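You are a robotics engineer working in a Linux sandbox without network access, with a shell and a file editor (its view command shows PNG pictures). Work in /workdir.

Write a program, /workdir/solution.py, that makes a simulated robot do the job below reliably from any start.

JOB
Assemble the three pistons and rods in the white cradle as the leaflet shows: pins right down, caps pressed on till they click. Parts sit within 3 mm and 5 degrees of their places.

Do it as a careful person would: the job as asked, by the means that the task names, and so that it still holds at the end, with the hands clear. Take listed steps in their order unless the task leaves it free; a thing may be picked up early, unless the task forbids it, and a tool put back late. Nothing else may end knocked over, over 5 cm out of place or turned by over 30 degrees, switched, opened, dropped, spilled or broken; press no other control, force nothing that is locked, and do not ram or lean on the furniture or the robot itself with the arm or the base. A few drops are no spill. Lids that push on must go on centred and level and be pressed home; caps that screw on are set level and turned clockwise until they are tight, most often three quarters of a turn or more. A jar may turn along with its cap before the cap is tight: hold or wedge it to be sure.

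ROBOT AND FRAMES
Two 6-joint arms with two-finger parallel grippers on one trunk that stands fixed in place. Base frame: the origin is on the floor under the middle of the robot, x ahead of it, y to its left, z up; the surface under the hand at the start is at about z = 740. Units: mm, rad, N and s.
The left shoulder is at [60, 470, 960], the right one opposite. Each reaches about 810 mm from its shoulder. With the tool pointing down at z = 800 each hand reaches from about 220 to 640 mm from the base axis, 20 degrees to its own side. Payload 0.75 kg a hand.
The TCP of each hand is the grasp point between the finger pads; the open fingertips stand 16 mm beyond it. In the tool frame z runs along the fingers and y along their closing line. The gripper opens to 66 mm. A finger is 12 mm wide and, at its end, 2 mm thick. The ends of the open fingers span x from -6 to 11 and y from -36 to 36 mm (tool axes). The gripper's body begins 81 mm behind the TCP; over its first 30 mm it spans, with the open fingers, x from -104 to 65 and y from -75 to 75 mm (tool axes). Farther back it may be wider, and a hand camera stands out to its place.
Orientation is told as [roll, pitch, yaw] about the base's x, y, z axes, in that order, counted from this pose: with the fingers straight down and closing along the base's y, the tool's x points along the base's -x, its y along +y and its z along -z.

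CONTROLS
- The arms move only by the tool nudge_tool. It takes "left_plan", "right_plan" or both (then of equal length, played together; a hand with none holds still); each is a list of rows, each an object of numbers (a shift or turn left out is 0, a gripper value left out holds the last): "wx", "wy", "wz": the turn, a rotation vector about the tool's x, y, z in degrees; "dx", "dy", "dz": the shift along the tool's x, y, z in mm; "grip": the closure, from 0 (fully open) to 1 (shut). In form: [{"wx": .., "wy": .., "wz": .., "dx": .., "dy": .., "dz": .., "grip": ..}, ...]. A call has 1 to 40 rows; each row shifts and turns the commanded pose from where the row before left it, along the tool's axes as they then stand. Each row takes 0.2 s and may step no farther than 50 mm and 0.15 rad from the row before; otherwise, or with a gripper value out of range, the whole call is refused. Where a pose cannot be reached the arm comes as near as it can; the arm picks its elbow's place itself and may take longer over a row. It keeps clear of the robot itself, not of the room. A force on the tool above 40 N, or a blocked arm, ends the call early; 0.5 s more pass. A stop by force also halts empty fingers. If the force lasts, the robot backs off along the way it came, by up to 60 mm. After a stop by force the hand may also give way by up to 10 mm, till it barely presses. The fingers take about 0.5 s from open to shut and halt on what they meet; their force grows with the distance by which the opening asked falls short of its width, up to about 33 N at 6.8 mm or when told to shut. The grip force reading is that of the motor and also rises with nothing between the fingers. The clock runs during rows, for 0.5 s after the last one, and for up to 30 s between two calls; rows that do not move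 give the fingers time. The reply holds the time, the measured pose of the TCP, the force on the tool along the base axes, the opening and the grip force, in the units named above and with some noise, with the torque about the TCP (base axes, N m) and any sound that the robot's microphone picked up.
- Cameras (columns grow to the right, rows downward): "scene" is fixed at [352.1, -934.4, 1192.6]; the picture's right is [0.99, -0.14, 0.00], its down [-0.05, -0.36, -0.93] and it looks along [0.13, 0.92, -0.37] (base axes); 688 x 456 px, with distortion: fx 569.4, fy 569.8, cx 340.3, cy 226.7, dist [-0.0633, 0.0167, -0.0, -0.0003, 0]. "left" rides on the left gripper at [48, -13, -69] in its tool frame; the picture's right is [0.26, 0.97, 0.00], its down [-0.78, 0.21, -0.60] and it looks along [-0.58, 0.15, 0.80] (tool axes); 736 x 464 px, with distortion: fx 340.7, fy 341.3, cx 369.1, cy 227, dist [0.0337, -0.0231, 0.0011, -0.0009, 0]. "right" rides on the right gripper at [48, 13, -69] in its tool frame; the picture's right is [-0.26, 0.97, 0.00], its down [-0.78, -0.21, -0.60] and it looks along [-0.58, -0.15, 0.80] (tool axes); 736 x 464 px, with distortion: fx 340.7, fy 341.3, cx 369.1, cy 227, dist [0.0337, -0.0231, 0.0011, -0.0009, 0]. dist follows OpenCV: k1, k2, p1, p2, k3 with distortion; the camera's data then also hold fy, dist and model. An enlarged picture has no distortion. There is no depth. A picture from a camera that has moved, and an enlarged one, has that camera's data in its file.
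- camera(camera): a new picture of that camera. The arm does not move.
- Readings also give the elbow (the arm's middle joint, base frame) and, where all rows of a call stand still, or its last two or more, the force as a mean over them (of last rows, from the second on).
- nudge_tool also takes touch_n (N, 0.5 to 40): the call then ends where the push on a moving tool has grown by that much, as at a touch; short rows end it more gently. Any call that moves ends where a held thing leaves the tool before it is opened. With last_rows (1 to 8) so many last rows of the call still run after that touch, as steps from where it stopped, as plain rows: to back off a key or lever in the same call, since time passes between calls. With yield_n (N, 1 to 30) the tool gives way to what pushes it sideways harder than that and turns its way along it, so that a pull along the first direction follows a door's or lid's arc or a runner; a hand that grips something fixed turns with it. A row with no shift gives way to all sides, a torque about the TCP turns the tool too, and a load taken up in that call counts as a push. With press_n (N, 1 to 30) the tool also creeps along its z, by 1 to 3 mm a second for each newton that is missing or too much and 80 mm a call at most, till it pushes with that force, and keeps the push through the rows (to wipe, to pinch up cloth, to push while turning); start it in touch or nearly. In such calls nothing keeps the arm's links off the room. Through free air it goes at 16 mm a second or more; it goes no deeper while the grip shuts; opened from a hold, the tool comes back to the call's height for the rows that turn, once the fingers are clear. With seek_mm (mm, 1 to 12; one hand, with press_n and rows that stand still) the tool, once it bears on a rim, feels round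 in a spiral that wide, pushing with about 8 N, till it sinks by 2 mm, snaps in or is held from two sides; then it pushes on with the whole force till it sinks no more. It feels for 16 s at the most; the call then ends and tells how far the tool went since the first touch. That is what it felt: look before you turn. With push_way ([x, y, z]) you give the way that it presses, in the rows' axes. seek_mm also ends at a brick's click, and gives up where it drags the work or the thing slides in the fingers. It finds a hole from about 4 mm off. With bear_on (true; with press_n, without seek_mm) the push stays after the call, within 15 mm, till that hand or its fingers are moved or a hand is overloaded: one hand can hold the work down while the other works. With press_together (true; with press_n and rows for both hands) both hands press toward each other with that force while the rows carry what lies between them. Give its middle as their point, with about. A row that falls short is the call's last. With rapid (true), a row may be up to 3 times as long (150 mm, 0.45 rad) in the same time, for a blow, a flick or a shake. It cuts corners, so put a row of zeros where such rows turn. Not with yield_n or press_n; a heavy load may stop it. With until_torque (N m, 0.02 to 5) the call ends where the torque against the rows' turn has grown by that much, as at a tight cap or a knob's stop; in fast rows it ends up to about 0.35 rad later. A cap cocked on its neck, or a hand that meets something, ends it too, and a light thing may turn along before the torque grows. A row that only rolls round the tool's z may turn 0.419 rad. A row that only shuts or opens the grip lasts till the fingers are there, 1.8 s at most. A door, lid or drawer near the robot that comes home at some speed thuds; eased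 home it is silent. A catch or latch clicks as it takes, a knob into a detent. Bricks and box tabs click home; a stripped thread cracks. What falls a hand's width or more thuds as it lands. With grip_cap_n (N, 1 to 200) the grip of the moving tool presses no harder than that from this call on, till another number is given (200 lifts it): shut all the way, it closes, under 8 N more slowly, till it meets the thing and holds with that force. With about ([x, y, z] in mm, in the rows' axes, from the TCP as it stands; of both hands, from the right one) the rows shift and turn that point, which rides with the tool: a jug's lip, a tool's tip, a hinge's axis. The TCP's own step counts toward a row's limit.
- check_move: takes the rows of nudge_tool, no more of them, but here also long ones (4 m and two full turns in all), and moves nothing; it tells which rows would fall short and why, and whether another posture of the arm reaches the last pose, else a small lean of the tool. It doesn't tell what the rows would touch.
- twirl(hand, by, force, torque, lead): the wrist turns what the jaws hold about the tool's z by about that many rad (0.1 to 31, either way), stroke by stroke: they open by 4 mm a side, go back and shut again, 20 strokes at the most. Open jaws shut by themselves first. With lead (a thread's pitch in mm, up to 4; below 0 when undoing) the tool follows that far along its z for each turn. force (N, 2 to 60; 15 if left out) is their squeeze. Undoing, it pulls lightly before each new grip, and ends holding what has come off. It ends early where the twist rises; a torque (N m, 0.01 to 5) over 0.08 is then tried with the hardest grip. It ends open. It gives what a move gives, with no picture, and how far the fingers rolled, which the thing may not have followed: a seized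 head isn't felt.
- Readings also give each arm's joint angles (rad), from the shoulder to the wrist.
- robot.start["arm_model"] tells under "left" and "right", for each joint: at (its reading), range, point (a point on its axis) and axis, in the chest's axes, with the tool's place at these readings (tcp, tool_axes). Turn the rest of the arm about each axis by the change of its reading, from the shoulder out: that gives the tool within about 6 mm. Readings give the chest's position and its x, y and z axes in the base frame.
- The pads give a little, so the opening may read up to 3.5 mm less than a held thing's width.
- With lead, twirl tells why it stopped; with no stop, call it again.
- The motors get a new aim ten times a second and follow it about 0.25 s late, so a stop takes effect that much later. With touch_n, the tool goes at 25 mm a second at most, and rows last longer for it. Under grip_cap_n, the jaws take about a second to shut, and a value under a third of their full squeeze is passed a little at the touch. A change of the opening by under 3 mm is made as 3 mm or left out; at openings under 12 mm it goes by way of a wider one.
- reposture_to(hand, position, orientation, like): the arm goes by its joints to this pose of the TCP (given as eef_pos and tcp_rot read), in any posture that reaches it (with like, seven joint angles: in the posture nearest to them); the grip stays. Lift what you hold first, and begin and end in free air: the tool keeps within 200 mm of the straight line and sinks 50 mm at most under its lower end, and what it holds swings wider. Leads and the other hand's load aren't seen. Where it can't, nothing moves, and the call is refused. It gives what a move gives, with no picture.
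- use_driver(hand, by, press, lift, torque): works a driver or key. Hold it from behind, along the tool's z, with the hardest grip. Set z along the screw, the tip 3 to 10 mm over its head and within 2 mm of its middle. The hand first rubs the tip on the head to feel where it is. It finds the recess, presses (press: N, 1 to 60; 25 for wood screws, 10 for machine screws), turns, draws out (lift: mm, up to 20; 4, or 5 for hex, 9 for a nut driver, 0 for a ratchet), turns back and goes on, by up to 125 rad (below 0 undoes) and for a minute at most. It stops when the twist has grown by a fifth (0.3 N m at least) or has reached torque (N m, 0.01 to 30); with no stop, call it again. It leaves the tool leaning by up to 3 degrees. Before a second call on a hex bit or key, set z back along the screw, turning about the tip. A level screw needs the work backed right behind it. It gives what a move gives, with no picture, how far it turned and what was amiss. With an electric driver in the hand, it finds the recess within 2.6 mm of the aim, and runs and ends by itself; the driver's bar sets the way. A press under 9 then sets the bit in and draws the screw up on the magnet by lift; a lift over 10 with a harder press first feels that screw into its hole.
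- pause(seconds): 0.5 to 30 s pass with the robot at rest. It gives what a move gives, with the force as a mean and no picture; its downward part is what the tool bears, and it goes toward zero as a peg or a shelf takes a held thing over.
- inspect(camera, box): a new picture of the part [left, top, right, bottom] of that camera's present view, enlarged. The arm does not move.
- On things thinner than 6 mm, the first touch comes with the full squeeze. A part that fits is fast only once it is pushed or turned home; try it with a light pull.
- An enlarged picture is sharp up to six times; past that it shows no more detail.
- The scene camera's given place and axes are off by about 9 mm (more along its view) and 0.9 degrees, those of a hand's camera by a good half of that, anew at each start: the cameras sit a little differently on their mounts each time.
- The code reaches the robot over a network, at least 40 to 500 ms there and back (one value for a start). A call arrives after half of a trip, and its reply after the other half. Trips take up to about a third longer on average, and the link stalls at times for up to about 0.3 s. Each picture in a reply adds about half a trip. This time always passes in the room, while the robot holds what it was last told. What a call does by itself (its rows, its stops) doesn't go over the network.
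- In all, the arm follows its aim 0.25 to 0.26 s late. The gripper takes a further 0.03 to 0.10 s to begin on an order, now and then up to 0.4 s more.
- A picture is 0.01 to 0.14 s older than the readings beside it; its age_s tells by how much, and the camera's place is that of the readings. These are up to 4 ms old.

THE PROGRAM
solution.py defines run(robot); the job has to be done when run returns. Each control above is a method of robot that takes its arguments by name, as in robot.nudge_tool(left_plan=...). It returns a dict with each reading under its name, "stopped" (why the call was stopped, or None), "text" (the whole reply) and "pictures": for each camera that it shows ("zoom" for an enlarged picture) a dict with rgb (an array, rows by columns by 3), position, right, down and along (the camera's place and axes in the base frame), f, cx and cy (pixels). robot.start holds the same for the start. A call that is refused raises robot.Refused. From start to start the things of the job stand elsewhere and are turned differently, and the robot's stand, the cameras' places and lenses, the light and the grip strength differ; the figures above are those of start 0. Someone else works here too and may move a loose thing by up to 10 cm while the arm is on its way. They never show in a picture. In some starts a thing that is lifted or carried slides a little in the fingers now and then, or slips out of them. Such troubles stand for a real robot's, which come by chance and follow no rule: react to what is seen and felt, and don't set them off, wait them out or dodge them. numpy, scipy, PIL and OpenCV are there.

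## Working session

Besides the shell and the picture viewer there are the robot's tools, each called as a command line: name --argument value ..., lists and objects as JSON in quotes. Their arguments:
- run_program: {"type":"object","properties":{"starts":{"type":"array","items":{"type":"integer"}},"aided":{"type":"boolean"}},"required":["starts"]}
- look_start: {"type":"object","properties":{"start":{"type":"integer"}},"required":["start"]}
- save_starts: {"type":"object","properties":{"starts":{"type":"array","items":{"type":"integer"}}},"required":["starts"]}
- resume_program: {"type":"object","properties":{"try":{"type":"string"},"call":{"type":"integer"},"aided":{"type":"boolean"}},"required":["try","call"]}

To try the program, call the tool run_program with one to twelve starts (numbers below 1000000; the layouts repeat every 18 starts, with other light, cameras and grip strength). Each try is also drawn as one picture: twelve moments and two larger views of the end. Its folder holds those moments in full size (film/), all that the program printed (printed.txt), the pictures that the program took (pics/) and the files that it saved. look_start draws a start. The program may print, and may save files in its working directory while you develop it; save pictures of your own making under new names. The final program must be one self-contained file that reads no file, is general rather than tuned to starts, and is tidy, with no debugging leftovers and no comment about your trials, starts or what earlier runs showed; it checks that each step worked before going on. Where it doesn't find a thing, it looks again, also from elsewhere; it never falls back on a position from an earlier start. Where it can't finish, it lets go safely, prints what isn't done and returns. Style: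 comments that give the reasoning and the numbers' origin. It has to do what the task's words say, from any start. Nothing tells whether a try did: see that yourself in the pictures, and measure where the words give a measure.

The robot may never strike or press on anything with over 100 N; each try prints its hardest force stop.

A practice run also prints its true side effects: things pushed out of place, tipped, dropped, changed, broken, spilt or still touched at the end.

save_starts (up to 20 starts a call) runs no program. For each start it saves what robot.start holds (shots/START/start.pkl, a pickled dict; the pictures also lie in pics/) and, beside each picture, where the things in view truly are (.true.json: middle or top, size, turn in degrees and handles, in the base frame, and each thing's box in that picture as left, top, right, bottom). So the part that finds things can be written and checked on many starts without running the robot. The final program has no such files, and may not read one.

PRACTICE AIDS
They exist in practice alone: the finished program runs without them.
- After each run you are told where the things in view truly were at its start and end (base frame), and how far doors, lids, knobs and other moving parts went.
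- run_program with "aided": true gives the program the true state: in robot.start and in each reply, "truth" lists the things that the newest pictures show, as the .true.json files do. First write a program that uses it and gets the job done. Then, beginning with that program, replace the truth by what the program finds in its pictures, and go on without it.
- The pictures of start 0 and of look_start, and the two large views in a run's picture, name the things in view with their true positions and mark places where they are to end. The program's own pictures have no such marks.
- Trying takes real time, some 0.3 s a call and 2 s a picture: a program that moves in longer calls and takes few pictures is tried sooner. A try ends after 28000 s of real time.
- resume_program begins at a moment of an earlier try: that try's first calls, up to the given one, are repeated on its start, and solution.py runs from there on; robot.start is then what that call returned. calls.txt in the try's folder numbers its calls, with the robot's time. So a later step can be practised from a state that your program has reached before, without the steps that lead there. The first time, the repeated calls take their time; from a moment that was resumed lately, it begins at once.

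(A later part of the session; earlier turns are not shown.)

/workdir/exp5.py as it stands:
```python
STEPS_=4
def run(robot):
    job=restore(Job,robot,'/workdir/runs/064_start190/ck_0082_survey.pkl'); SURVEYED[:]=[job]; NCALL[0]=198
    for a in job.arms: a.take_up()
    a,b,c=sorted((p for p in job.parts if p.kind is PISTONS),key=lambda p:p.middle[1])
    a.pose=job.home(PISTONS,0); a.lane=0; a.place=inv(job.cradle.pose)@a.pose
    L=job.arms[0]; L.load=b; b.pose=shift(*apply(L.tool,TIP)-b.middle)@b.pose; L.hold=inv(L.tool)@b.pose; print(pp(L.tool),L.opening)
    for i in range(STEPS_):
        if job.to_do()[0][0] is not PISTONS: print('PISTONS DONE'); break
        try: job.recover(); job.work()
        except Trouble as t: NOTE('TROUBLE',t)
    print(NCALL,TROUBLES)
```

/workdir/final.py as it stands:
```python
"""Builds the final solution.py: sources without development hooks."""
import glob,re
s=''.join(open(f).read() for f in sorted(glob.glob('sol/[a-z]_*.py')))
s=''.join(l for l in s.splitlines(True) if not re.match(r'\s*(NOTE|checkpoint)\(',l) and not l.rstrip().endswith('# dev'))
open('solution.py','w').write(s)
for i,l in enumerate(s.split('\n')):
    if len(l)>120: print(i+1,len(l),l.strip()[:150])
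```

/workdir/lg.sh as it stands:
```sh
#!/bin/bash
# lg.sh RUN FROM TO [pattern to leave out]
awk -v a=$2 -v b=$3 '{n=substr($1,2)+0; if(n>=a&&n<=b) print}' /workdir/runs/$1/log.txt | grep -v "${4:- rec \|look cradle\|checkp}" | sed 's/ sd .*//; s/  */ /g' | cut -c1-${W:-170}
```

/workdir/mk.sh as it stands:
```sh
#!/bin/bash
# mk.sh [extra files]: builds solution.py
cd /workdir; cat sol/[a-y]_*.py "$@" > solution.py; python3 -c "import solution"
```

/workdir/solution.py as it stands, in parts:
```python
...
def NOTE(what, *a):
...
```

```bash
cd /workdir && cat sol/h_eyes.py && cat sol/j_job.py
```

```text
# ---------------------------------------------------------------------------------------------------- finding the parts

ASKEW = spread(6, 0.15)                 # the doubt of a part that may lie in any way
SEATED = 0.8, 0.3, 0.005, 0.008         # the play of a part in the cradle: see lying
POOR, FAIR, SURE = 0.45, 0.55, 0.66     # shares of a fit: see Fit


def jostled(model, T, step, steps):
    """A pose, and those that are turned from it about the model's middle by up to so many steps."""
    middle, marks = shift(*model.middle), range(-steps, steps + 1)
    return [T @ middle @ pose(rotv(step * np.array(v))) @ inv(middle)
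            for v in itertools.product(marks, repeat=3) if np.linalg.norm(v) < 1.25 * steps]


def distinct(poses):
    """Without those that would come to the same fit as an earlier one."""
    kept = []
    for T in poses:
        if all(distance(T, other) > 70 for other in kept):
            kept.append(T)
    return kept


def strange(shot, scene):
    """Over a view's grid: what the known things don't explain, which of them each pixel shows, and its place.

    Wood is warm in colour even where stained or shaded, and metal isn't. On the cradle, metal isn't green, and it is
    darker than white faces that are turned the same way.
    """
    view = shot.views[0]
    rgb, uv = view.grid()
    _, stuff, normal, owner = (a.reshape(*rgb.shape[:2], *a.shape[1:]) for a in cast(shot.placed(scene), view.rays(uv)))
    P = on_plane(shot, view, uv, TABLE + 15).reshape(rgb.shape)
    within = (P[..., 0] > 210) & (P[..., 0] < 850) & (np.abs(P[..., 1]) < 620)
    total = rgb.sum(-1) + 12
    warm = (rgb[..., 0] - rgb[..., 2]) / total
    # The known things may lie 2 mm beside where they are thought to.
    rim = np.ones((2 * int(0.7 * view.f / (shot.pose[2, 3] - TABLE) + 0.5) + 1,) * 2)

    def inner(mask):
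        return cv2.erode(mask.astype(np.uint8), rim) > 0

    wood = inner((owner < 0) | (stuff == BROWN)) & within
    metal = wood & (warm < 0.72 * np.median(warm[wood])) if wood.sum() > 500 else np.zeros_like(wood)
    metal |= inner(stuff == GREEN) & (likeness(rgb, GREEN) < 0.5)
    for way in np.r_[np.eye(3), -np.eye(3)]:
        white = inner((stuff == WHITE) & (normal @ (way @ shot.pose[:3, :3]) > 0.9))
        if white.sum() > 100:
            metal |= white & (total < 0.7 * np.median(total[white]))
    # The fingers pass 30 mm from the lens, where the millimetre by which their model is off is 0.04 rad.
    fingers = cv2.dilate((owner == len(scene)).astype(np.uint8), np.ones((2 * int(0.04 * view.f / 3) + 1,) * 2))
    return metal & (fingers == 0), owner, P


def patches(shot, scene):
    """Unexplained patches, as (place, area in mm2, places of its pixels, whether it shows whole)."""
    view, (metal, owner, P) = shot.views[0], strange(shot, scene)
    count, labels = cv2.connectedComponents(cv2.dilate(metal.astype(np.uint8), np.ones((3, 3))))
    rays = apply(inv(shot.pose), P)
    area = (3 / view.f) ** 2 * rays[..., 2] ** 3 / np.linalg.norm(rays, axis=2)
    masks = [metal & (labels == k) for k in range(1, count)]
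    free = cv2.erode((owner < len(scene)).astype(np.uint8), np.ones((7, 7)), borderValue=0) > 0
    return [(P[m].mean(0), area[m].sum(), P[m], free[m].all()) for m in masks]


class Eyes(Cell):
    """Finds the parts and keeps their poses up to date."""

    def glance(self, arm, *targets):
        """A shot whose camera is set right by as much of the cradle as shows in it."""
        shot = arm.shoot(*targets)
        Fit(shot, {shot: CAMERA_SPREAD}, [self.cradle], self.scene(arm), 4.0)
        return shot

    def recognise(self, arm, kinds, fallen, place, reach=0.0, pixels=None):
        """The merit and the part, of these kinds, that best fits an enlarged picture at a place or within reach of it.

        A part that may have fallen is tried in all the ways that it can rest, and then in any attitude.
        """
        shot = self.glance(arm, (place, 2.6 * max(k.model.radius for k in kinds) + 2 * reach + 20 + 30 * fallen))
        eye, scene, found = shot.pose[:3, 3], self.scene(arm), [(0, None)]
        metal, _, grid = strange(shot, scene)
        # Edges within 8 mm of something strange count most; a shiny part may mirror the table, so not these alone.
        margin = np.ones((2 * int(8 * shot.views[0].f / 3 / (eye[2] - TABLE)) + 1,) * 2)
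        heed = 1 - 0.6 * fallen * (1 - cv2.dilate(metal.astype(float), margin))
        aside = min(b.distance((*place[:2], TABLE + 3)) for b in (self.cradle, *self.racks))

        def raised(point, height):
            return eye + (point - eye) * (height - eye[2]) / (point[2] - eye[2])

        def covers(part, points, hidden_too=False):
            rays = apply(inv(shot.pose), points.reshape(-1, 3))
            return cast(shot.placed([part] + scene)[:1 if hidden_too else None], rays / rays[:, 2:])[3] == 0

        def weigh(part, doubt):
            fit = Fit(shot, {part: doubt}, [], scene + [part], 3.0)
            # A pose that is free in all ways fits better even where it is wrong: by 0.08 with the usual nine radii of
            # edges in view, and by less with more.
            edges = fit.shown[part] / part.model.radius
            merit = fit.share[part] - 0.72 / edges * part.askew if edges > 4 and self.possible(part) else 0
            if merit > 0.4 and pixels is not None:      # it has to cover the patch: a cap also fits a rod's end
                merit *= ramp(covers(part, pixels).mean(), 0, 0.7 - 0.3 * fallen)
            if merit > 0.4 and fallen:                  # and to be more than the cradle's edges, or a finger's
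                covered = covers(part, grid)
                merit *= ramp(metal.ravel()[covered].sum() / (covered.sum() + 1), 0, 0.15)
                merit *= ramp(covered.sum() / (covers(part, grid, True).sum() + 1), 0.2, 0.4)
            NOTE('recognise', fit, part, place, merit)
            found.append((merit, part))

        # The table, the cradle's plate and its lanes.
        floors = [0] * int(not fallen or aside > -reach - 2) + [7, LANE] * int(fallen and aside < reach + 10)
        for kind, floor in itertools.product(kinds, floors):
            model = kind.model
            for rest in [kind.laid] + [T for T in kind.rests if fallen and distance(T, kind.laid) > 5]:
                height = TABLE + floor + apply(rest, model.middle)[2]
                foot = (*raised(place, height)[:2], TABLE + floor)
                # A step of the turn moves the model's ends by about 5 mm.
                count = 1 if kind is PINS and rest[2, 2] > 0.9 else int(1.2 * model.radius)
                poses = [pose(rz(a), foot) @ rest for a in np.arange(count) * 2 * np.pi / count]
                for T in search(shot, model, poses, reach + 12 + 0.3 * model.radius, scene, 3 - fallen, heed=heed):
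                    middle = apply(T, model.middle)
                    weigh(Part(kind, shift(*raised(middle, height) - middle) @ T), lying(T, 6, 4, 0.015, 0.15))
        for kind in kinds if fallen and max(f[0] for f in found) < 0.75 else ():
            model, spot = kind.model, raised(place, TABLE + kind.rests[0][2, 3] + (18 if aside < 20 else 4))
            poses = [pose(R, spot) @ shift(*-model.middle) for R in kind.tumbles]
            poses = [shift(*unit(spot - eye) * depth) @ T
                     for rough in search(shot, model, poses, reach + 15 + 0.3 * model.radius, (), 40, 2.0, heed)
                     for T in jostled(model, rough, 0.15, 1) for depth in (0, -14, 14)]
            for T in distinct(search(shot, model, poses, 6, scene, len(poses), heed=heed))[:6]:
                weigh(Part(kind, T, True), ASKEW)
        return max(found, key=lambda f: f[0])

    def possible(self, part):
        """Whether a pose keeps out of the table, by what one picture tells of height, and off the other parts."""
        others = [p for p in self.parts if p.kind is part.kind and p is not part]
        return (apply(part.pose, part.model.skin)[:, 2].min() > TABLE - 10
                and all(np.linalg.norm(part.middle - p.middle) > 12 for p in others))

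    def missing(self):
        return [k for k in KINDS if sum(p.kind is k for p in self.parts) < 3]

    def hunt(self, kinds, stands, fallen, least):
        """Looks from one stand (arm, place) after another till all three of each of these kinds are known."""
        for arm, place in stands:
            if not set(kinds) & set(self.missing()):
                break
            self.face(arm, np.array([*place, TABLE]), 0, 0.05, 270)
            shot = self.glance(arm)
            NOTE('hunt', shot, self.scene(arm))
            nearest_first = sorted(patches(shot, self.scene(arm)), key=lambda p: np.linalg.norm(p[0][:2] - place))
            for spot, area, pixels, whole in nearest_first:
                # With its shank behind a finger, a rod's big end looks like a cap. Out of its rack, a part may mirror
                # the table or lie half hidden.
                likely = [k for k in self.missing() if k in kinds and (whole or k is not CAPS)
                          and max(40, k.patch[0] / (1 + 3 * fallen)) < area < k.patch[1]]
                # Beyond 45 degrees from straight down, parts hide one another; a later stand will do better.
                if likely and np.linalg.norm(spot[:2] - shot.pose[:2, 3]) < 1.1 * (shot.pose[2, 3] - TABLE):
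                    merit, part = self.recognise(arm, likely, fallen, spot, 0, pixels)
                    if merit > least:
                        self.parts.append(part)

    def stands(self, arm):
        """Places to look at that cover an arm's side of the table twice over."""
        return [(arm, np.array([x, y * arm.side])) for x, y in
                ((400, 230), (540, 230), (560, 380), (420, 400), (330, 300), (480, 300), (600, 300), (620, 450),
                 (520, 100), (340, 80))]

    def survey(self):
        """Finds all twelve parts. Those that stand in racks are looked for on the left first, the rest on the right."""
        left, right = self.arms
        for kinds, first, second in (((RODS, CAPS), right, left), ((PISTONS, PINS), left, right)):
            self.hunt(kinds, self.stands(first) + self.stands(second), False, FAIR)
        for part in self.parts:
            if part.kind is PISTONS:
                self.racks.append(Body(PISTON_RACK, part.pose))
            elif part.kind is PINS:
                self.racks.append(Body(PIN_RACK, pose(self.cradle.pose[:3, :3], part.middle)))

    def comb(self, near):
        """Looks everywhere for what is missing, from a place outward: first for a sure fit, then for a fair one."""
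        round_it = np.clip(near[:2] + [(0, 0), (-90, 0), (0, 110), (0, -110), (90, 0)], (280, -560), (720, 560))
        channels = [apply(self.cradle.pose, (x, y, 0))[:2] for x in (-110, 20) for y in (-45, 45)]
        wide = [stand for arm in self.arms for stand in self.stands(arm) + [(arm, place) for place in channels]]
        wide.sort(key=lambda stand: np.linalg.norm(stand[1] - near[:2]))
        stands = [(self.nearer(place), place) for place in round_it] + wide
        self.hunt(KINDS, stands[:10], True, SURE)
        self.hunt(KINDS, stands, True, FAIR)

    def lose(self, part):
        """Looks for a part that has fallen or been moved: right under where it was last known, and then everywhere."""
        self.parts.remove(part)
        known, under = len(self.parts), np.r_[part.middle[:2], TABLE + 30]
        self.face(self.nearer(under), under, 0, 0.05, 240)
        merit, found = self.recognise(self.nearer(under), [part.kind], True, under, 35)
        if merit > SURE:
            self.parts.append(found)
        self.comb(under)
        for found in self.parts[known:]:
            found.pose = min((found.pose @ pose(R) for R in FLIP), key=lambda T: distance(T, part.pose))
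            found.missed, found.clicked = part.missed, part.clicked and found.kind is CAPS
            # A piston that has gone far may have rolled over.
            found.unsure = found.kind is PISTONS and (part.unsure or distance(found.pose, part.pose) > 100)
            self.falls += [under, found.middle]
            NOTE('found', found.kind.name, pp(found.pose), found.askew, found.unsure)

    def find_clip(self, piston):
        """Sees whether a piston's upper hole has the clip in it, a flat ring from 5.7 to 7.9 mm out.

        From one point to the next along that ring, the tone changes by 0.07 at most; round an open hole, whose
        shiny wall shows, by 0.11 at least. A value near the middle of these calls for another view.
        """
        arm = self.nearer(piston.middle)
        for turn, tilt in ((0, 0.25), (0.6, 0), (-0.6, 0.5)):
            self.face(arm, piston.middle, turn, tilt, 180)
            if not self.look(arm, piston, ASKEW):
                return self.lose(piston)
            upright = piston.pose @ pose(FLIP[int(piston.pose[2, 2] < 0)])
            mouth = upright @ shift(BORE, 0, FLAT - 0.3)
            shot = arm.shoot((mouth[:3, 3], 50))
            rim = shot.ring(mouth, 8.6)
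            seen = cast(shot.placed(self.scene(arm)), rim / rim[:, 2:])[0] > rim[:, 2] - 3
            if arm.slant(mouth) < 0.85 and seen.mean() > 0.7:
                tones = np.array([[shot.tone(mouth @ shift(x, y), r) for r in (6.4, 7.2)]
                                  for x, y in itertools.product(np.linspace(-0.9, 0.9, 7), repeat=2)])
                changes = np.sqrt(((tones - np.roll(tones, 1, 2)) ** 2).mean(3))[..., seen & np.roll(seen, 1)]
                change = np.percentile(changes, 80, axis=(1, 2)).min()
                NOTE('clip', change, arm.slant(mouth))
                piston.pose, piston.unsure = upright @ pose(FLIP[int(change < 0.088)]), False
                if abs(change - 0.088) > 0.017:
                    return

    def look(self, arm, part, doubt, reach=4.0, beside=(), guesses=()):
        """Measures a part anew, along with some that sit in the cradle beside it; tells whether it was found.

        Near the cradle they are measured against it. All that lies there is then set where this camera sees it,
        which cancels what is left of the arm's own error at this posture.
        """
        scene, near = self.scene(arm), [p for p in self.parts if self.cradle.distance(p.middle) < 60]
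        local, loose = part in near, {part: doubt}
        for other in beside:
            other.pose = self.cradle.pose @ other.place
            loose[other] = lying(other.pose, *SEATED)
        shot = arm.shoot(*[(arm.tool[:3, 3], 1000)] * local,
                         *[(p.middle, 2.3 * p.model.radius + 4 * reach) for p in reversed(loose)])
        loose = {**loose, shot: CAMERA_SPREAD} if local else loose
        before = {item: item.pose for item in loose}

        def beginnings():
            """A pose, its doubt, and by how much it has to fit better than the expected one."""
            yield before[part], doubt, 0
            yield from ((T, doubt, 0.04) for T in guesses)
< truncated lines 252-438 >
...own would only make the big end bind on the lane.
        self.slide(arm, self.home(RODS, lane) @ shift(0.1), EYE, bear=0.5)
        NOTE('rod', self.error(rod, lane) * DEG)
        self.let_go(arm)
        self.look_flat(arm, rod, piston)

    def lay_cap(self, arm, lane):
        """Slides the cap most of the way on the studs, which it meets 22 mm from its place."""
        cap, rod = arm.load, self.member(RODS, lane)
        self.lay(arm, lane, 40)
        self.slide(arm, self.home(CAPS, lane) @ shift(-31), within=1.5)
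        self.check_hold(arm, beside=[rod])
        self.heard = ""
        self.slide(arm, self.home(CAPS, lane) @ shift(-6), within=1.2)
        NOTE('cap', self.error(cap, lane) * DEG)
        self.let_go(arm)
        self.look_flat(arm, cap, rod)

    def press_cap(self, cap, lane):
        """Pushes on the cap's round back with the fingers' ends, 20 mm apart so that they can't slip off sideways.

        The push goes through rod, pin and piston into the cradle's stop. That is 12 mm lower, so from 20 N on a level
        push would lift the rod over the lips; it slopes down by enough to outweigh this and the joints' friction.
        The arm whose shoulder is nearer to the lane's line has the shorter lever for it.
        """
        def clicked():
            cap.clicked |= "snap" in self.heard or "click" in self.heard
            return cap.clicked

        def behind(x):
            home = self.home(CAPS, lane)
            R = lean(heading(home), 0.8)
            return pose(R, apply(home, (x - 21.2, 0, 1.5)) - R @ CORNER)

        rod = self.member(RODS, lane)
        arm = min(self.arms, key=lambda a: abs(apply(inv(self.lane(lane)), shoulder(a.side))[1]))
        self.travel(arm, stand_off(behind(-10)))
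        if not self.look(arm, cap, ASKEW if cap.askew else lying(cap.pose, 1.5, 0.25, 0.01, 0.02), 3.0, [rod]):
            return self.lose(cap)
        arm.open_to(20)
        with contextlib.suppress(Trouble):      # where the robot ends the push by itself, the cap may still be home
            arm.descend(behind(self.error(cap, lane)[0] - 5), CORNER, 1.5)
            arm.creep(behind(-1), CORNER, 1.5, (6, 6, 3), 0.015)        # it slides freely but for the last millimetre
            arm.press(unit(self.home(CAPS, lane)[:3, 0] - (0, 0, 0.32)), CORNER, 44, clicked)
        arm.glide(stand_off(shift(-5) @ arm.tool), 15)
        arm.open_to(66)
        if clicked():
            cap.pose = self.home(CAPS, lane)
        self.look_flat(arm, cap, rod)

    def swing_back(self, cap, lane):
        """Tells whether a push has swung rod and cap about the pin and on to a lip, and if so leads them back."""
        if self.aside(cap, lane) <= 2.8 or self.aside(cap, lane) > 35 or not -19 < self.error(cap, lane)[0] < 8:
            return False
        rod, piston, home = self.member(RODS, lane), self.member(PISTONS, lane), self.home(RODS, lane)
        swung = home @ pose(rz(-(inv(home) @ cap.pose)[1, 3] / SPAN), EYE) @ shift(*-EYE)
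        self.face(self.nearer(rod.middle), rod.middle, 0, 0.2, 190)
        self.look(self.nearer(rod.middle), rod, lying(rod.pose, 2, 1, 0.03, 0.03), 3.0, [piston], [swung])
        if self.aside(rod, lane) < 2:
            return False
        _, arm, grasp, _ = self.plan(rod, self.goals(RODS, lane), [])
        self.grip(arm, rod, grasp)
        riding = inv(rod.pose) @ cap.pose
        arm.glide(self.skimming(arm, self.home(RODS, lane)), 5)
        self.slide(arm, self.home(RODS, lane))
        self.let_go(arm)
        cap.pose = rod.pose @ riding
        self.look_flat(arm, cap, rod)
        return True

    # ------------------------------------------------------------------------------------------------------------- pins

    def insert_pin(self, arm, lane):
        """The fingers lead the pin through the piston's wall and into the rod's eye; it slides down the rest."""
        pin, piston = arm.load, self.member(PISTONS, lane)
        site = self.bring(arm, lambda: shift(z=18) @ self.home(PINS, lane), 40, [piston])
        foot = np.array([0, 0, -19 * np.sign(site()[2, 2])])

        def left(depth=0):
            return apply(piston.pose, (BORE, 0, FLAT - depth)) - apply(arm.tool @ arm.hold, foot)

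        for _ in range(4):
            arm.descend(shift(*arm.axes @ (-4.5, 0, 25)) @ site() @ inv(arm.hold), apply(arm.hold, foot), 1.5)
            self.check_hold(arm, beside=[piston])
            NOTE('pin', left() @ arm.axes, pp(pin.pose))
            arm.creep(shift(*left() + arm.axes @ (-3, 0, 1.5)) @ arm.tool, apply(arm.hold, foot), 1.0)
            if self.feel_in(arm, left):
                arm.creep(shift(*left(21)) @ arm.tool, apply(arm.hold, foot), 1.5, 9.0)
                NOTE('pin', left() @ arm.axes, pp(pin.pose))
                if left()[2] > 5:
                    self.let_go(arm)
                    return self.look_pin(arm, pin, lane)
            arm.glide(shift(z=20) @ arm.tool)
            self.check_hold(arm, 3.0, [piston])
        raise Trouble("the pin did not go into its hole")

    def feel_in(self, arm, left):
        """Sets the pin's foot down short of the hole and slides it outward, bearing lightly, till it sinks.

        Its chamfer takes up 1.5 mm, which is no more than the arm strays in two steps; sliding, it can't pass the hole.
        """
        free = arm.ahead[2]
        for _ in range(12):
            out, side, up = left() @ arm.axes
            if up > 3 or out < -2.5:
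                break
            bearing = arm.ahead[2] < free - 4
            step = np.array([0.8 * (out > 0.5 or bearing), 0.7 * side * (abs(side) > 1.1), -2.0 * (not bearing)])
            arm.step(step)
            NOTE('  feel', step, left() @ arm.axes, arm.ahead, (arm.aim - arm.read_joints()) * 1000)
        return left()[2] > 3

    def find_bore(self, arm, pin, lane, turn):
        """Tells whether the pin is in its hole, and sees how far it stands out; with no turn, from where the hand is.

        From 40 degrees aside or more, its bore is a disc at least e times darker than the rim, and nothing else there
        comes near a fifth of that. With 0.6 mm of play in a wall of 10 mm, a pin that stands out may lean by 0.12 rad.
        """
        piston, known = self.member(PISTONS, lane), pin.pose
        if turn is not None:
            pin.pose = shift(z=27) @ self.home(PINS, lane)      # the hand keeps clear of the most that it may stand out
            self.face(arm, apply(piston.pose, (BORE, 0, FLAT)), turn, 0.6, 180)
        pin.pose = self.home(PINS, lane)
        if arm.slant(pin.pose @ shift(z=19)) > 0.7 and self.look(arm, piston, lying(piston.pose, *SEATED), 2.5):
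            top = self.home(PINS, lane) @ shift(z=19)
            shot = arm.shoot((apply(top, (0, 0, 12)), 80))
            across = unit(np.cross((inv(top) @ shot.pose)[:3, 3], (0, 0, 1)))
            places = [top @ shift(*across * side * (0.5 + 0.12 * max(z, 0)) + (0, 0, z))
                      for z in np.arange(-3, 32, 0.5) for side in np.linspace(-1, 1, 13)]
            contrasts = [np.percentile((shot.tone(T, 5) - shot.tone(T, 3)).mean(1), 20) for T in places]
            NOTE('bore', max(contrasts), gap(top, places[np.argmax(contrasts)])[:3], arm.slant(top))
            if max(contrasts) > 0.5:
                pin.pose, pin.askew = places[np.argmax(contrasts)] @ shift(z=-19), False
                return True
        pin.pose = known
        return False

    def look_pin(self, arm, pin, lane):
        if not any(self.find_bore(arm, pin, lane, turn) for turn in (None, 0)):
            self.lose(pin)

    def lose(self, part):
        """A pin that is gone may be in its hole, where the search among loose things would not find it."""
        if part.kind is PINS:
            lane = self.to_do()[0][1]
            if any(self.find_bore(self.nearer(self.lane(lane)[:3, 3]), part, lane, turn) for turn in (0.5, -0.2)):
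                return
        super().lose(part)

    def press_pin(self, pin, lane):
        """Pushes a pin that has stuck down with a corner of the shut fingers. If it then still stands on the rod's
        eye, 27 mm out, the rod is shifted under it."""
        top, corner = pin.middle + (0, 0, 19), np.array([7.5, 0, 15.6])
        depth = top[2] - self.home(PINS, lane)[2, 3] - 19
        pin.presses += 1
        if depth > 20 and pin.presses % 2 == 0:
            self.advance(self.member(RODS, lane), lane)
            return self.look_pin(self.nearer(top), pin, lane)
        ways = [(arm, pose(R, top - R @ corner)) for arm in self.arms
                for R in (lean(arm.bearing(top), tilt) for tilt in np.arange(0.3, 1.1, 0.05))]
        arm, goal = max(ways, key=lambda w: min(w[0].ease(shift(z=-depth) @ w[1]), 0.35) - 0.1 * w[1][2, 2])
        self.travel(arm, shift(z=30) @ goal)
        arm.open_to(0)
        arm.descend(shift(z=1) @ goal, corner, 1.5)
        arm.creep(shift(z=-depth) @ goal, corner, 1.5, 6.0)
        arm.press(np.array([0, 0, -1.0]), corner, 28, lambda: apply(arm.tool, corner)[2] < top[2] - depth + 0.5)
        arm.glide(stand_off(arm.tool))
        arm.open_to(50)
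        self.look_pin(arm, pin, lane)

    # ----------------------------------------------------------------------------------------------------- all together

    def goals(self, kind, lane):
        """Poses in which the fingers may leave a part in its lane, and what speaks against each."""
        home = self.home(kind, lane)
        if kind is PISTONS:
            return ([(shift(z=drop) @ home, drop / 40) for drop in (0, 4, 8)]
                    + [(home @ shift(-short, 0, LANE + FLAT - AXIS), 0.1 + short / 150) for short in (12, 20, 28)])
        return [(shift(z=18 * (kind is PINS)) @ home, 0)]

    def advance(self, part, lane):
        """One step that brings a part nearer to its place."""
        kind, goals, engaged = part.kind, self.goals(part.kind, lane), self.engaged(part, lane) and not part.unsure
        if engaged and kind is not RODS:
            return {PISTONS: self.push_piston, PINS: self.press_pin, CAPS: self.press_cap}[kind](part, lane)
        if part.unsure:     # to where one of its holes looks up
            goals = [(T @ pose(R), 0) for T in self.stops(part) for R in FLIP]
        worth, arm, grasp, goal = self.plan(part, goals, [] if engaged else self.stops(part))
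        if worth < 0.06 and not engaged:
            worth, arm, grasp, goal = self.plan(part, goals, self.stops(part) + self.stops(part, True))
        if worth <= 0:
            self.lose(part)     # it may lie otherwise than it seemed to
            raise Trouble(f"no hand can take the {kind.name} where it lies")
        NOTE('plan', kind.name, lane, round(worth, 2), arm.name, desc(grasp[0]), pp(inv(self.cradle.pose) @ goal))
        if engaged:
            self.grip(arm, part, grasp)
            return self.slide_rod(arm, lane)
        self.take(arm, part, grasp)
        if any(goal is T for T, _ in goals) and np.linalg.norm((goal - self.home(kind, lane))[:2, 3]) < 8:
            {PISTONS: self.seat_piston, RODS: self.lay_rod, PINS: self.insert_pin, CAPS: self.lay_cap}[kind](arm, lane)
        else:
            self.set_down(arm, goal)

    def check(self, part):
        """Looks again at a piston or rod that was seen to sit; if it no longer does, it counts as loose."""
        lane, arm = part.lane, self.nearer(part.middle)
        self.face(arm, part.middle, 0, 0.2, 190)
        if part.kind is RODS:
            self.look_flat(arm, part, self.member(PISTONS, lane))
        else:
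            self.look_piston(arm, part, lane)
        if not self.sits(part, lane):
            part.lane = None

    def to_do(self):
        """In the leaflet's order. The middle piston goes first, as it needs most room for the hand; after that the
        middle lane comes last, as its near end is where parts change hands."""
        return [(kind, lane) for kind in KINDS for lane in ((0, 1, -1) if kind is PISTONS else (1, -1, 0))
                if not any(p.kind is kind and p.lane == lane for p in self.parts)]

    def recover(self):
        """After trouble: empties the hands, finds all parts, and checks those that a falling one may have hit."""
        for arm in self.arms:
            self.free_hand(arm)
        if self.missing():
            self.comb(self.cradle.middle)
        if self.missing():
            raise Trouble(f"a {self.missing()[0].name} is not to be found")
        falls, self.falls = self.falls, []
        for lane in (-1, 0, 1):
            # Only the last part in a lane can be knocked out of its place, and a pin or a clicked cap not even then.
            last = max((p for p in self.parts if p.lane == lane), key=lambda p: KINDS.index(p.kind), default=None)
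            if last and last.kind in (PISTONS, RODS):
                if any(last.distance((*place[:2], last.middle[2])) < 45 for place in falls):
                    self.check(last)

    def work(self):
        """One step of the job: either the next part is seen to sit, or it is brought nearer to its place."""
        kind, lane = self.to_do()[0]
        home = apply(self.home(kind, lane), kind.model.middle)
        # A part that has been brought to the lane or to the middle of the table comes before all that lie to the sides.
        part = min((p for p in self.parts if p.kind is kind and p.lane is None),
                   key=lambda p: min(np.linalg.norm((p.middle - (home[0], 0.4 * home[1], 0)) * (0.3, 1, 0)),
                                     3 * np.linalg.norm(p.middle - home) - 100))
        if part.unsure and abs(part.pose[2, 2]) > 0.4:
            self.find_clip(part)
        if self.sits(part, lane):
            part.lane, part.place = lane, inv(self.cradle.pose) @ part.pose
            checkpoint(self, f'{kind.name}{lane}')
        elif part in self.parts and not (kind is CAPS and self.swing_back(part, lane)):
            self.advance(part, lane)

    def assemble(self):
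        """Where all goes well, a part takes up to four steps and the job 20 minutes; a fallen piston may take eight
        steps more. It gives up at about five times the usual."""
        steps, last = collections.Counter(), "it does not come to sit"
        while self.to_do():
            steps[self.to_do()[0]] += 1
            if max(steps.values()) > 20 or self.reading["t"] > 90 * 60:
                raise Trouble(f"gave up on a {self.to_do()[0][0].name}: {last}")
            try:
                self.recover()
                self.work()
            except Trouble as trouble:
                last = trouble
                NOTE('TROUBLE', trouble)

    def withdraw(self):
        """Puts down whatever is still held, and takes both hands clear of the work."""
        for arm in self.arms:
            with contextlib.suppress(Trouble):
                self.free_hand(arm)
        for arm in sorted(self.arms, key=lambda a: abs(a.tool[1, 3])):
            with contextlib.suppress(Trouble):
                self.park(arm)
```

```bash
cd /workdir && for a in "042_start15 150 200" "041_start3 390 440" "042_start19 640 700" "054_start148 545 590"; do set -- $a; echo "=== $a"; ./lg.sh $1 $2 $3 | grep -i "found\|rec\|TROUBLE\|take\|lost" | cut -c1-170 | head -24; done
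```

```text
=== 042_start15 150 200
[164] found piston [736.2 133. 761.3] [-144.6 -45.2 -173.4] True True
[168] found piston [732.4 130.7 790.3] [-115.5 89.9 -61.1] False True
[170] found piston [732.5 130.8 790.5] [-131.4 89.9 -77.3] False True
[170] TROUBLE no hand can take the piston where it lies
[172] found piston [732.3 130.9 790.6] [-111. 89.9 -56.9] False True
[172] TROUBLE no hand can take the piston where it lies
[174] found piston [732.5 130.7 790.2] [-129.9 89.9 -75.7] False True
[174] TROUBLE no hand can take the piston where it lies
[176] found piston [732.1 131.4 791.1] [-166. 89.9 -111.8] False True
[176] TROUBLE no hand can take the piston where it lies
[178] found piston [732.6 130.7 790.2] [-102.2 89.9 -48.1] False True
[178] TROUBLE no hand can take the piston where it lies
[180] found piston [732.5 130.9 790.5] [-96.5 89.9 -42.3] False True
[180] TROUBLE no hand can take the piston where it lies
[182] found piston [732.6 130.8 790.1] [-131.1 89.9 -76.9] False True
[182] TROUBLE no hand can take the piston where it lies
[184] found piston [732.5 130.8 790.4] [-149.4 89.9 -95.4] False True
[184] TROUBLE no hand can take the piston where it lies
[186] found piston [732.6 130.8 790.5] [-106.5 89.8 -52.4] False True
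[186] TROUBLE no hand can take the piston where it lies
[188] found piston [732.6 130.8 790.3] [-110.8 89.8 -56.9] False True
[188] TROUBLE no hand can take the piston where it lies
[190] found piston [732.5 130.9 790.5] [-133.9 89.9 -79.6] False True
[190] TROUBLE no hand can take the piston where it lies
=== 041_start3 390 440
[403] found piston [355. -36. 776.3] [-180. 0.5 6.2] False True
=== 042_start19 640 700
[644] TROUBLE the pin did not go into its hole
[646] TROUBLE the right arm was stopped: test drop pin
[650] found pin [ 635.8 -105.1 772.3] [-178.3 89.1 -45. ] True False
[656] found pin [ 634.6 -108. 776.3] [ -0.7 90. 134.5] False False
[656] TROUBLE no hand can take the pin where it lies
[662] found pin [ 638.2 -103.2 768.5] [-176.8 85.5 -42.8] True False
[662] TROUBLE no hand can take the pin where it lies
[668] found pin [ 634.3 -108.1 775.7] [ -0.3 90. 135.2] False False
[668] TROUBLE no hand can take the pin where it lies
[674] found pin [ 635.1 -106.9 776.1] [ -0.5 90. 133.9] False False
[674] TROUBLE no hand can take the pin where it lies
[680] found pin [ 635.4 -107.3 775.8] [ -0.9 90. 134.3] False False
[680] TROUBLE no hand can take the pin where it lies
[686] found pin [ 635.4 -107.7 775.7] [ 0.5 90. 135.4] False False
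[686] TROUBLE no hand can take the pin where it lies
[692] found pin [ 635.2 -107.2 775.7] [ -5. 90. 130.3] False False
[692] TROUBLE no hand can take the pin where it lies
[698] found pin [ 634.6 -107.2 776.1] [ -4.7 90. 130.2] False False
[698] TROUBLE no hand can take the pin where it lies
=== 054_start148 545 590
[554] found rod [367.6 -20.5 758.2] [-1.9 -7.3 9.2] True False
[557] TROUBLE the rod needs another grasp
```

```bash
cd /workdir && ./mk.sh dev.py exp5.py && python3 t56.py 041_start3 piston 355 -36 776 403 && cp /tmp/m.png /tmp/m1.png; python3 t56.py 042_start19 pin 635 -107 776 650 656 && cp /tmp/m.png /tmp/m2.png; python3 t56.py 054_start148 rod 367 -20 758 554 && cp /tmp/m.png /tmp/m3.png; python3 t56.py 042_start15 piston 732 131 790 164 && cp /tmp/m.png /tmp/m4.png; python3 -c "
import cv2,numpy as np
a=[cv2.imread(f'/tmp/m{i}.png') for i in (1,2,3,4)]
cv2.imwrite('/tmp/m.png',np.vstack([np.hstack([a[0][:,:500],a[1][:,:1000]]),np.hstack([a[2][:,:500],a[3][:,:1000]])]))"
```

```text
403 [388. -63. 755.] 0.37 13s shown 465 [31.  5.  2.] [360.2 -33.9 778.1] [ 0.  -0.1  6.2]
650 [ 633. -128.  770.] 0.46 7s shown 83 [ 1.  2. -4.] [ 635.8 -105.1  772.3] [  1.7  89.1 -45. ]
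656 [ 635. -104.  770.] 0.40 7s shown 85 [-0. -1.  0.] [ 634.6 -108.   776.3] [ -0.7  90.  134.5]
554 [436.  -4. 755.] 0.60 10s shown 313 [47.  7.  6.] [367.6 -20.5 758.2] [-1.9 -7.3  9.2]
164 [709. 124. 755.] 0.38 12s shown 417 [-23.  -1.  -1.] [690.5 127.2 807.5] [68.1 44.4  9.4]
```

View /tmp/m.png

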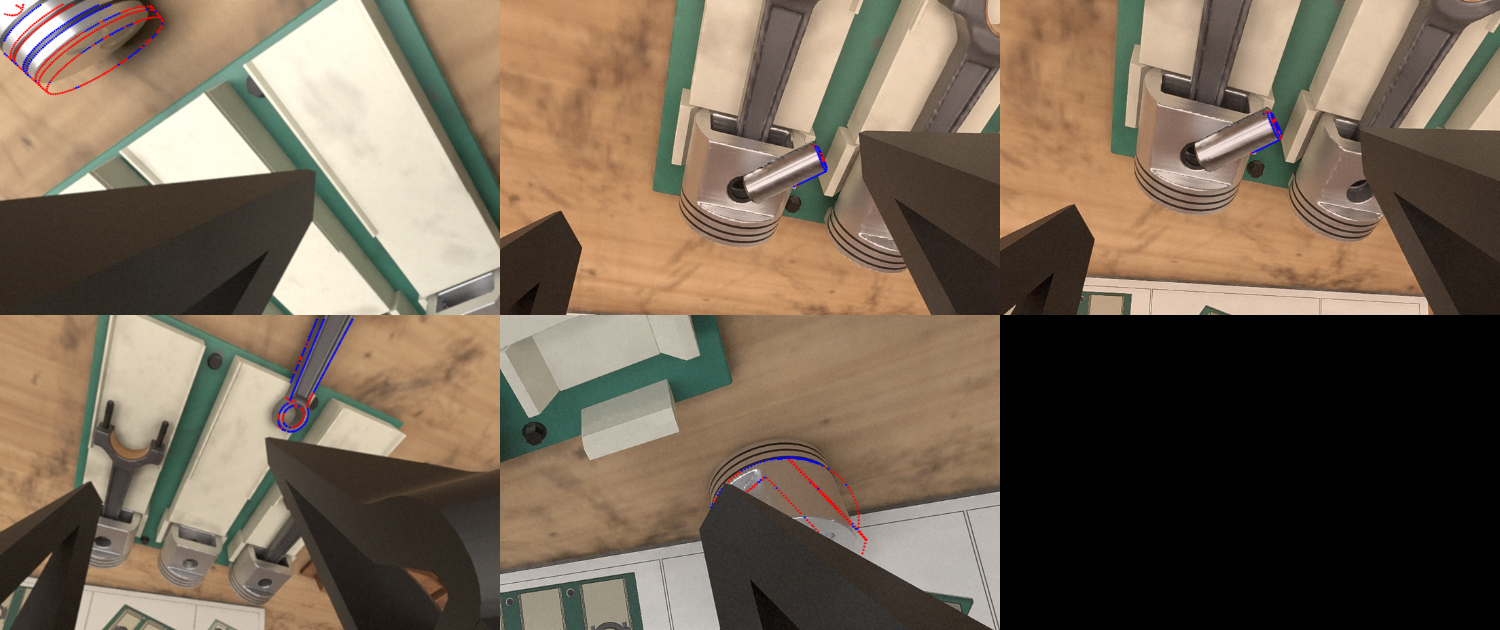

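```bash
cd /workdir && sed -i 's/^STEPS_=4/STEPS_=14/' exp5.py && ./mk.sh dev.py exp5.py
```

```text
(no output)
```

resume_program --try "063_start190" --call 198

```text
start 190: the program ran to its end; ended at 513 s after 111 calls; force stops 0; side effects: none; picture: runs/066_start190/film.png
truly, at the start (base frame, mm): piston middle [578.0, 402.0, 779.0], turned -84.0 degrees; connecting rod middle [607.0, -187.0, 748.0], turned -84.0 degrees; gudgeon pin middle [451.0, 328.0, 763.0], turned -84.0 degrees; piston middle [587.0, 313.0, 779.0], turned -84.0 degrees; connecting rod middle [676.0, -263.0, 748.0], turned -75.0 degrees; gudgeon pin middle [455.0, 280.0, 763.0], turned -84.0 degrees; piston middle [595.0, 223.0, 779.0], turned -84.0 degrees; connecting rod middle [633.0, -403.0, 748.0], turned -120.0 degrees; gudgeon pin middle [460.0, 232.0, 763.0], turned -84.0 degrees; big-end cap middle [394.0, -94.0, 748.0], turned -74.0 degrees; big-end cap middle [437.0, -275.0, 748.0], turned -59.0 degrees; big-end cap middle [501.0, -288.0, 748.0], turned -55.0 degrees
truly, at the end (base frame, mm): piston middle [644.0, -73.0, 779.0], turned -84.0 degrees; connecting rod middle [607.0, -187.0, 748.0], turned -84.0 degrees; gudgeon pin middle [451.0, 328.0, 763.0], turned -84.0 degrees; piston middle [627.0, 105.0, 779.0], turned -84.0 degrees; connecting rod middle [676.0, -263.0, 748.0], turned -75.0 degrees; gudgeon pin middle [455.0, 280.0, 763.0], turned -84.0 degrees; piston middle [636.0, 15.0, 779.0], turned -85.0 degrees; connecting rod middle [633.0, -403.0, 748.0], turned -120.0 degrees; gudgeon pin middle [460.0, 232.0, 763.0], turned -84.0 degrees; big-end cap middle [394.0, -94.0, 748.0], turned -74.0 degrees; big-end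 cap middle [437.0, -275.0, 748.0], turned -59.0 degrees; big-end cap middle [501.0, -288.0, 748.0], turned -55.0 degrees; leaflet middle [857.0, 89.0, 873.0], turned -93.0 degrees
[565.4 210.7 833.1] [-173.3  -33.2    2.5] 0.0
PISTONS DONE
[309] []
```

```bash
cd /workdir && grep -v "^\[[0-9]*\]  " runs/066_start190/log.txt | grep -v "recog" | cut -c1-160 | head -60
```

```text
[204] rec piston [577. 213. 770.] askew 0 share 0.34 shown 1105 merit 0.34 [599.5 257.7 779. ] [ 0.  0. 33.]
[204] rec piston [577. 213. 770.] askew 0 share 0.32 shown 1110 merit 0.32 [596.5 290.5 779.2] [ -0.1   0.  -45. ]
[204] rec piston [577. 213. 770.] askew 0 share 0.28 shown 908 merit 0.28 [674.2 250.4 759.5] [  0.  -14.7 148.9]
[204] rec piston [577. 213. 770.] askew 0 share 0.26 shown 879 merit 0.26 [615.5 286.5 759.3] [ -0.  -14.7 -46.8]
[204] rec piston [577. 213. 770.] askew 0 share 0.28 shown 960 merit 0.28 [615.2 286.3 759.3] [-180.   -14.7  -46.5]
[204] rec piston [577. 213. 770.] askew 0 share 0.24 shown 944 merit 0.24 [677.3 256.1 758.7] [180.  -14.7 156.4]
[204] rec piston [577. 213. 770.] askew 0 share 0.27 shown 861 merit 0.27 [639.5 263.3 791.4] [-71.7  89.9 -93. ]
[204] rec piston [577. 213. 770.] askew 0 share 0.33 shown 780 merit 0.33 [616.1 269.1 792.3] [ 164.5   90.  -163.6]
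[204] rec piston [577. 213. 770.] askew 0 share 0.27 shown 641 merit 0.27 [628.4 268.1 740.2] [ -94.1  -90.  -142. ]
[204] rec piston [577. 213. 770.] askew 0 share 0.23 shown 645 merit 0.23 [629.  267.9 740.3] [-114.   -90.  -144.3]
[204] rec piston [577. 213. 770.] askew 0 share 0.28 shown 1090 merit 0.28 [598.4 254.3 785.1] [-0.  -0.  39.6]
[204] rec piston [577. 213. 770.] askew 0 share 0.34 shown 1151 merit 0.34 [588.8 287.7 785.9] [  0.    0.1 -36.7]
[204] rec piston [577. 213. 770.] askew 0 share 0.32 shown 947 merit 0.32 [668.6 250.2 766.4] [  0.  -14.7 151.7]
[204] rec piston [577. 213. 770.] askew 0 share 0.35 shown 953 merit 0.35 [670.7 256.6 766.1] [  0.  -14.7 158.9]
[204] rec piston [577. 213. 770.] askew 0 share 0.33 shown 997 merit 0.33 [670.6 256.1 766.1] [-180.   -14.7  158.5]
[204] rec piston [577. 213. 770.] askew 0 share 0.28 shown 1006 merit 0.28 [668.5 250.2 766.5] [-180.   -14.7  151.8]
[204] rec piston [577. 213. 770.] askew 0 share 0.28 shown 920 merit 0.28 [635.  265.  798.4] [-136.9   90.    20.2]
[204] rec piston [577. 213. 770.] askew 0 share 0.23 shown 986 merit 0.23 [637.9 261.5 798.7] [100.6  90.   76.6]
[204] rec piston [577. 213. 770.] askew 0 share 0.21 shown 694 merit 0.21 [628.1 267.3 746.6] [  92.5  -90.  -150.1]
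[204] rec piston [577. 213. 770.] askew 0 share 0.22 shown 665 merit 0.22 [626.8 267.6 746.9] [-161.8  -90.   -76.1]
[204] rec piston [577. 213. 770.] askew 0 share 0.28 shown 1008 merit 0.28 [586.8 255.8 807.1] [ 0.  -0.  39.7]
[204] rec piston [577. 213. 770.] askew 0 share 0.27 shown 1017 merit 0.27 [616.  283.5 806.8] [  -0.    -0.  -133.7]
[204] rec piston [577. 213. 770.] askew 0 share 0.27 shown 1042 merit 0.27 [616.8 270.1 787.9] [   0.   -14.8 -140. ]
[204] rec piston [577. 213. 770.] askew 0 share 0.31 shown 945 merit 0.31 [591.6 287.9 787. ] [ -0.1 -14.7 -39.8]
[204] rec piston [577. 213. 770.] askew 0 share 0.28 shown 1093 merit 0.28 [617.1 270.3 787.6] [ 180.   -14.7 -140.2]
[204] rec piston [577. 213. 770.] askew 0 share 0.33 shown 1015 merit 0.33 [589.9 289.  787.4] [180.  -14.7 -40.3]
[204] rec piston [577. 213. 770.] askew 0 share 0.27 shown 1053 merit 0.27 [614.4 272.3 819.5] [150.6  89.9 112. ]
[204] rec piston [577. 213. 770.] askew 0 share 0.28 shown 1072 merit 0.28 [615.4 272.2 819.6] [169.1  90.  176.7]
[204] rec piston [577. 213. 770.] askew 0 share 0.26 shown 724 merit 0.26 [609.2 272.4 767.8] [ 61.3 -90.   -5. ]
[204] rec piston [577. 213. 770.] askew 0 share 0.28 shown 728 merit 0.28 [608.9 272.4 767.9] [-41.1 -89.9 -82.6]
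[204] rec piston [577. 213. 770.] askew 1 share 0.76 shown 1174 merit 0.74 [591.3 288.4 793.8] [166.5  20.9 -38.7]
[204] rec piston [577. 213. 770.] askew 1 share 0.35 shown 549 merit 0.30 [622.4 268.3 754.9] [ 50.6 -61.3 160. ]
[204] rec piston [577. 213. 770.] askew 1 share 0.41 shown 1059 merit 0.38 [598.9 273.2 817.1] [148.9  60.9 -19.1]
[204] rec piston [577. 213. 770.] askew 1 share 0.70 shown 1148 merit 0.67 [592.1 288.6 792.2] [ -0.9  19.8 -39.2]
[204] rec piston [577. 213. 770.] askew 1 share 0.39 shown 1110 merit 0.37 [598.8 277.6 799.3] [174.2  57.3 -14.3]
[204] rec piston [577. 213. 770.] askew 1 share 0.43 shown 1158 merit 0.40 [593.2 285.8 794.6] [  5.1  32.9 -33.3]
[204] found piston [591.3 288.4 793.8] [-13.5  20.9 -38.7] True True
[206] look piston share 0.81 shown 1186 [590.5 288.5 794.1] [-14.4  20.9 -38.5] moved [-0.79 -0.41 -0.04 -0.9  -0.04  0.17] sd [0.25 0.18 0.24 0.44 0.34 0.29]
[209] look piston share 0.84 shown 1180 [591.7 287.7 794.9] [-13.5  20.6 -38.6] moved [ 1.14 -0.2   1.24  0.91 -0.18 -0.16] sd [0.23 0.15 0.27 0.48 0.3  0.3 ]
[210] clip 0.1570387 0.7635566617796256
[210] plan piston 1 0.92 left x 48 z -5 lean 44 roll  0 [ 0.6 90.  37.7] [0. 0. 0.]
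[212] look piston share 0.73 shown 995 [591.3 287.2 794.6] [-13.6  20.9 -38.6] moved [ 0.06 -0.55 -0.41 -0.13  0.27  0.09] sd [0.31 0.15 0.22 0.53 0.29 0.35]
[221] at grasp [-1.11 -0.02 -0.05] [-0.87  0.48  0.17 -0.46 -0.15 -0.09]
[222] shut 57.0 [-1.14 -1.47  1.1  -0.41 -0.25 -0.07]
[224] look piston share 0.82 shown 814 [591.8 285.9 832. ] [-14.3  21.  -36.4] moved [ 0.08  0.55  0.42 -2.04  0.12  1.93] sd [0.17 0.15 0.1  0.32 0.25 0.44]
[224] hold [41.5 -2.3  8.7] [177.2  44.1 176.1]
[226] look cradle share 0.00 shown 0 [609.8  16.6 739.6] [ 0.  -0.   5.8] moved  sd 
[226] look piston share 0.77 shown 822 [600.7 103.7 811. ] [-0.2  0.2  5.7] moved [ 0.11  0.18 -0.06 -0.03  0.2   0.12] sd [1.04 1.05 1.04 0.45 0.37 0.59]
[226] hold [41.3 -2.6  8.9] [177.1  44.3 175.9]
[233] over [ 1.57  0.06 12.93 -0.19 -0.25 -0.07]
[243] down -1 [ 2.83 -0.24 -0.24  0.18 -0.81  0.49]
[247] look cradle share 0.65 shown 557 [609.8  16.7 739.6] [0.  0.  5.8] moved  sd 
[247] look piston share 0.72 shown 1837 [600.8 105.4 777. ] [-0.1 -0.8  5.7] moved [-0.58 -0.8  -0.23 -0.08 -0.83 -0.09] sd [0.31 0.19 0.24 0.42 0.28 0.34]
[247] sits piston 1 [-0.58 -0.8  -0.23 -0.08 -0.83 -0.09]
[247] checkpoint piston1
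[247] plan piston -1 0.52 left x 44 z -7 lean 12 roll  0 [-157.2   -0.    47.3] [  0.  -14.7   0. ]
[249] look piston share 0.81 shown 894 [545.9 403.3 778.9] [ 0.  -0.1  6. ] moved [ 0.15 -0.24  0.81 -0.15  0.01 -0.13] sd [0.26 0.19 0.42 0.49 0.4  0.42]
[259] at grasp [-0.47  0.63 -1.12] [-0.51 -0.69 -1.04 -0.01 -0.43  0.07]
[260] shut 57.0 [-0.94 -0.55 -0.6  -0.06 -0.66 -0.06]
[262] look piston share 0.79 shown 929 [548.9 404.7 816.2] [ 0.4 -0.8  7. ] moved [0.6  1.53 0.48 0.6  0.44 1.08] sd [0.19 0.18 0.26 0.57 0.44 0.37]
```

View /workdir/runs/066_start190/film.png

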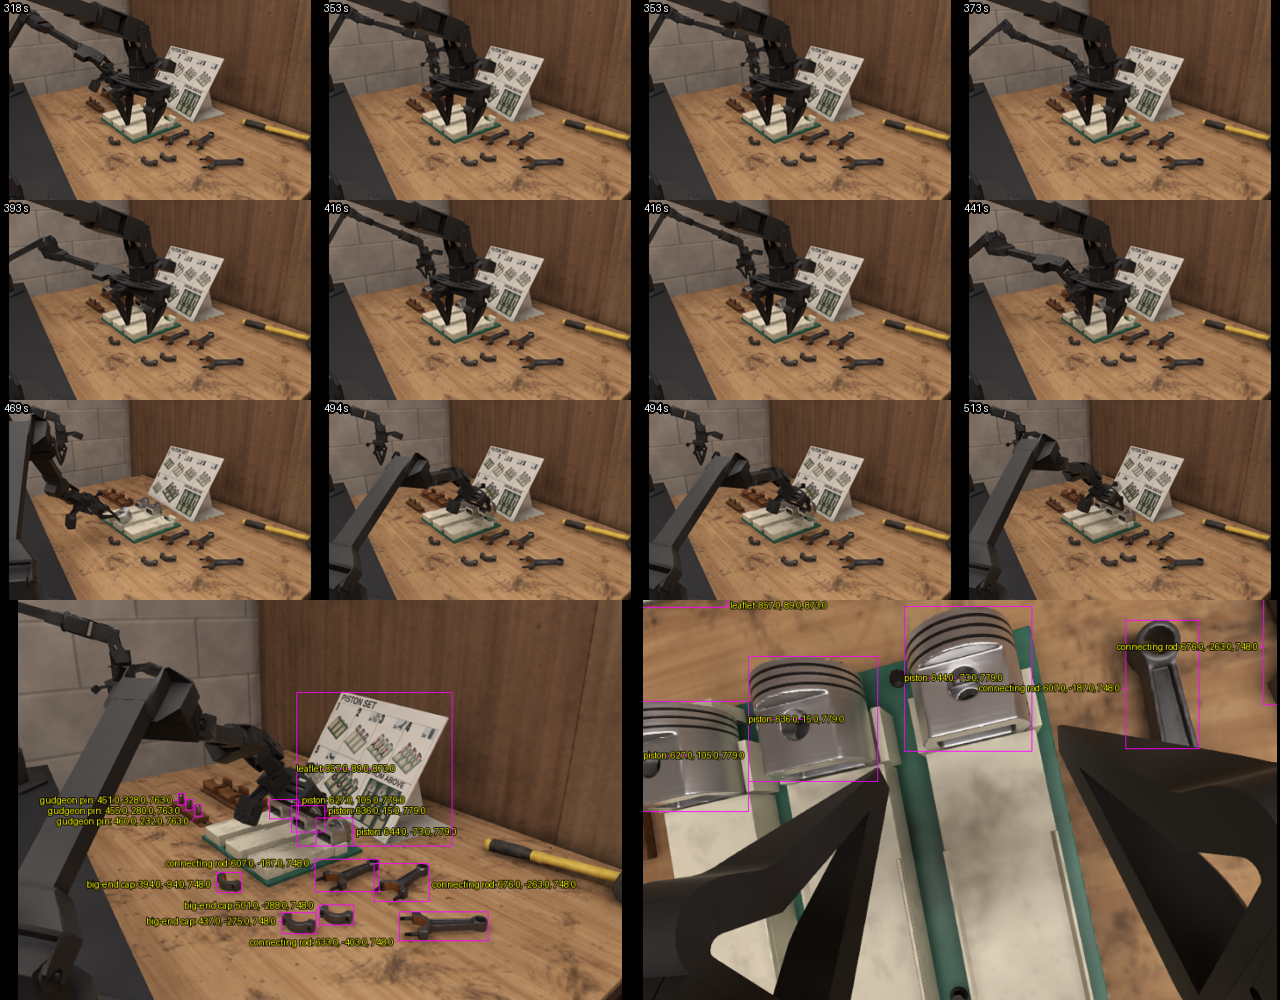

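```bash
cd /workdir && python3 final.py && grep -c "NOTE\|checkpoint\|pickle\|truth" solution.py; wc solution.py; python3 -c "import solution" && cp solution.py final_v5.py && cp -r sol sol_bak11 && md5sum solution.py; df -h /workdir | tail -1
```

```text
0
  2143  15311 113541 solution.py
45e7a126e1b68bf5f1d134834da2e151  solution.py
/dev/vda        252G   12G   71G  14% /
```

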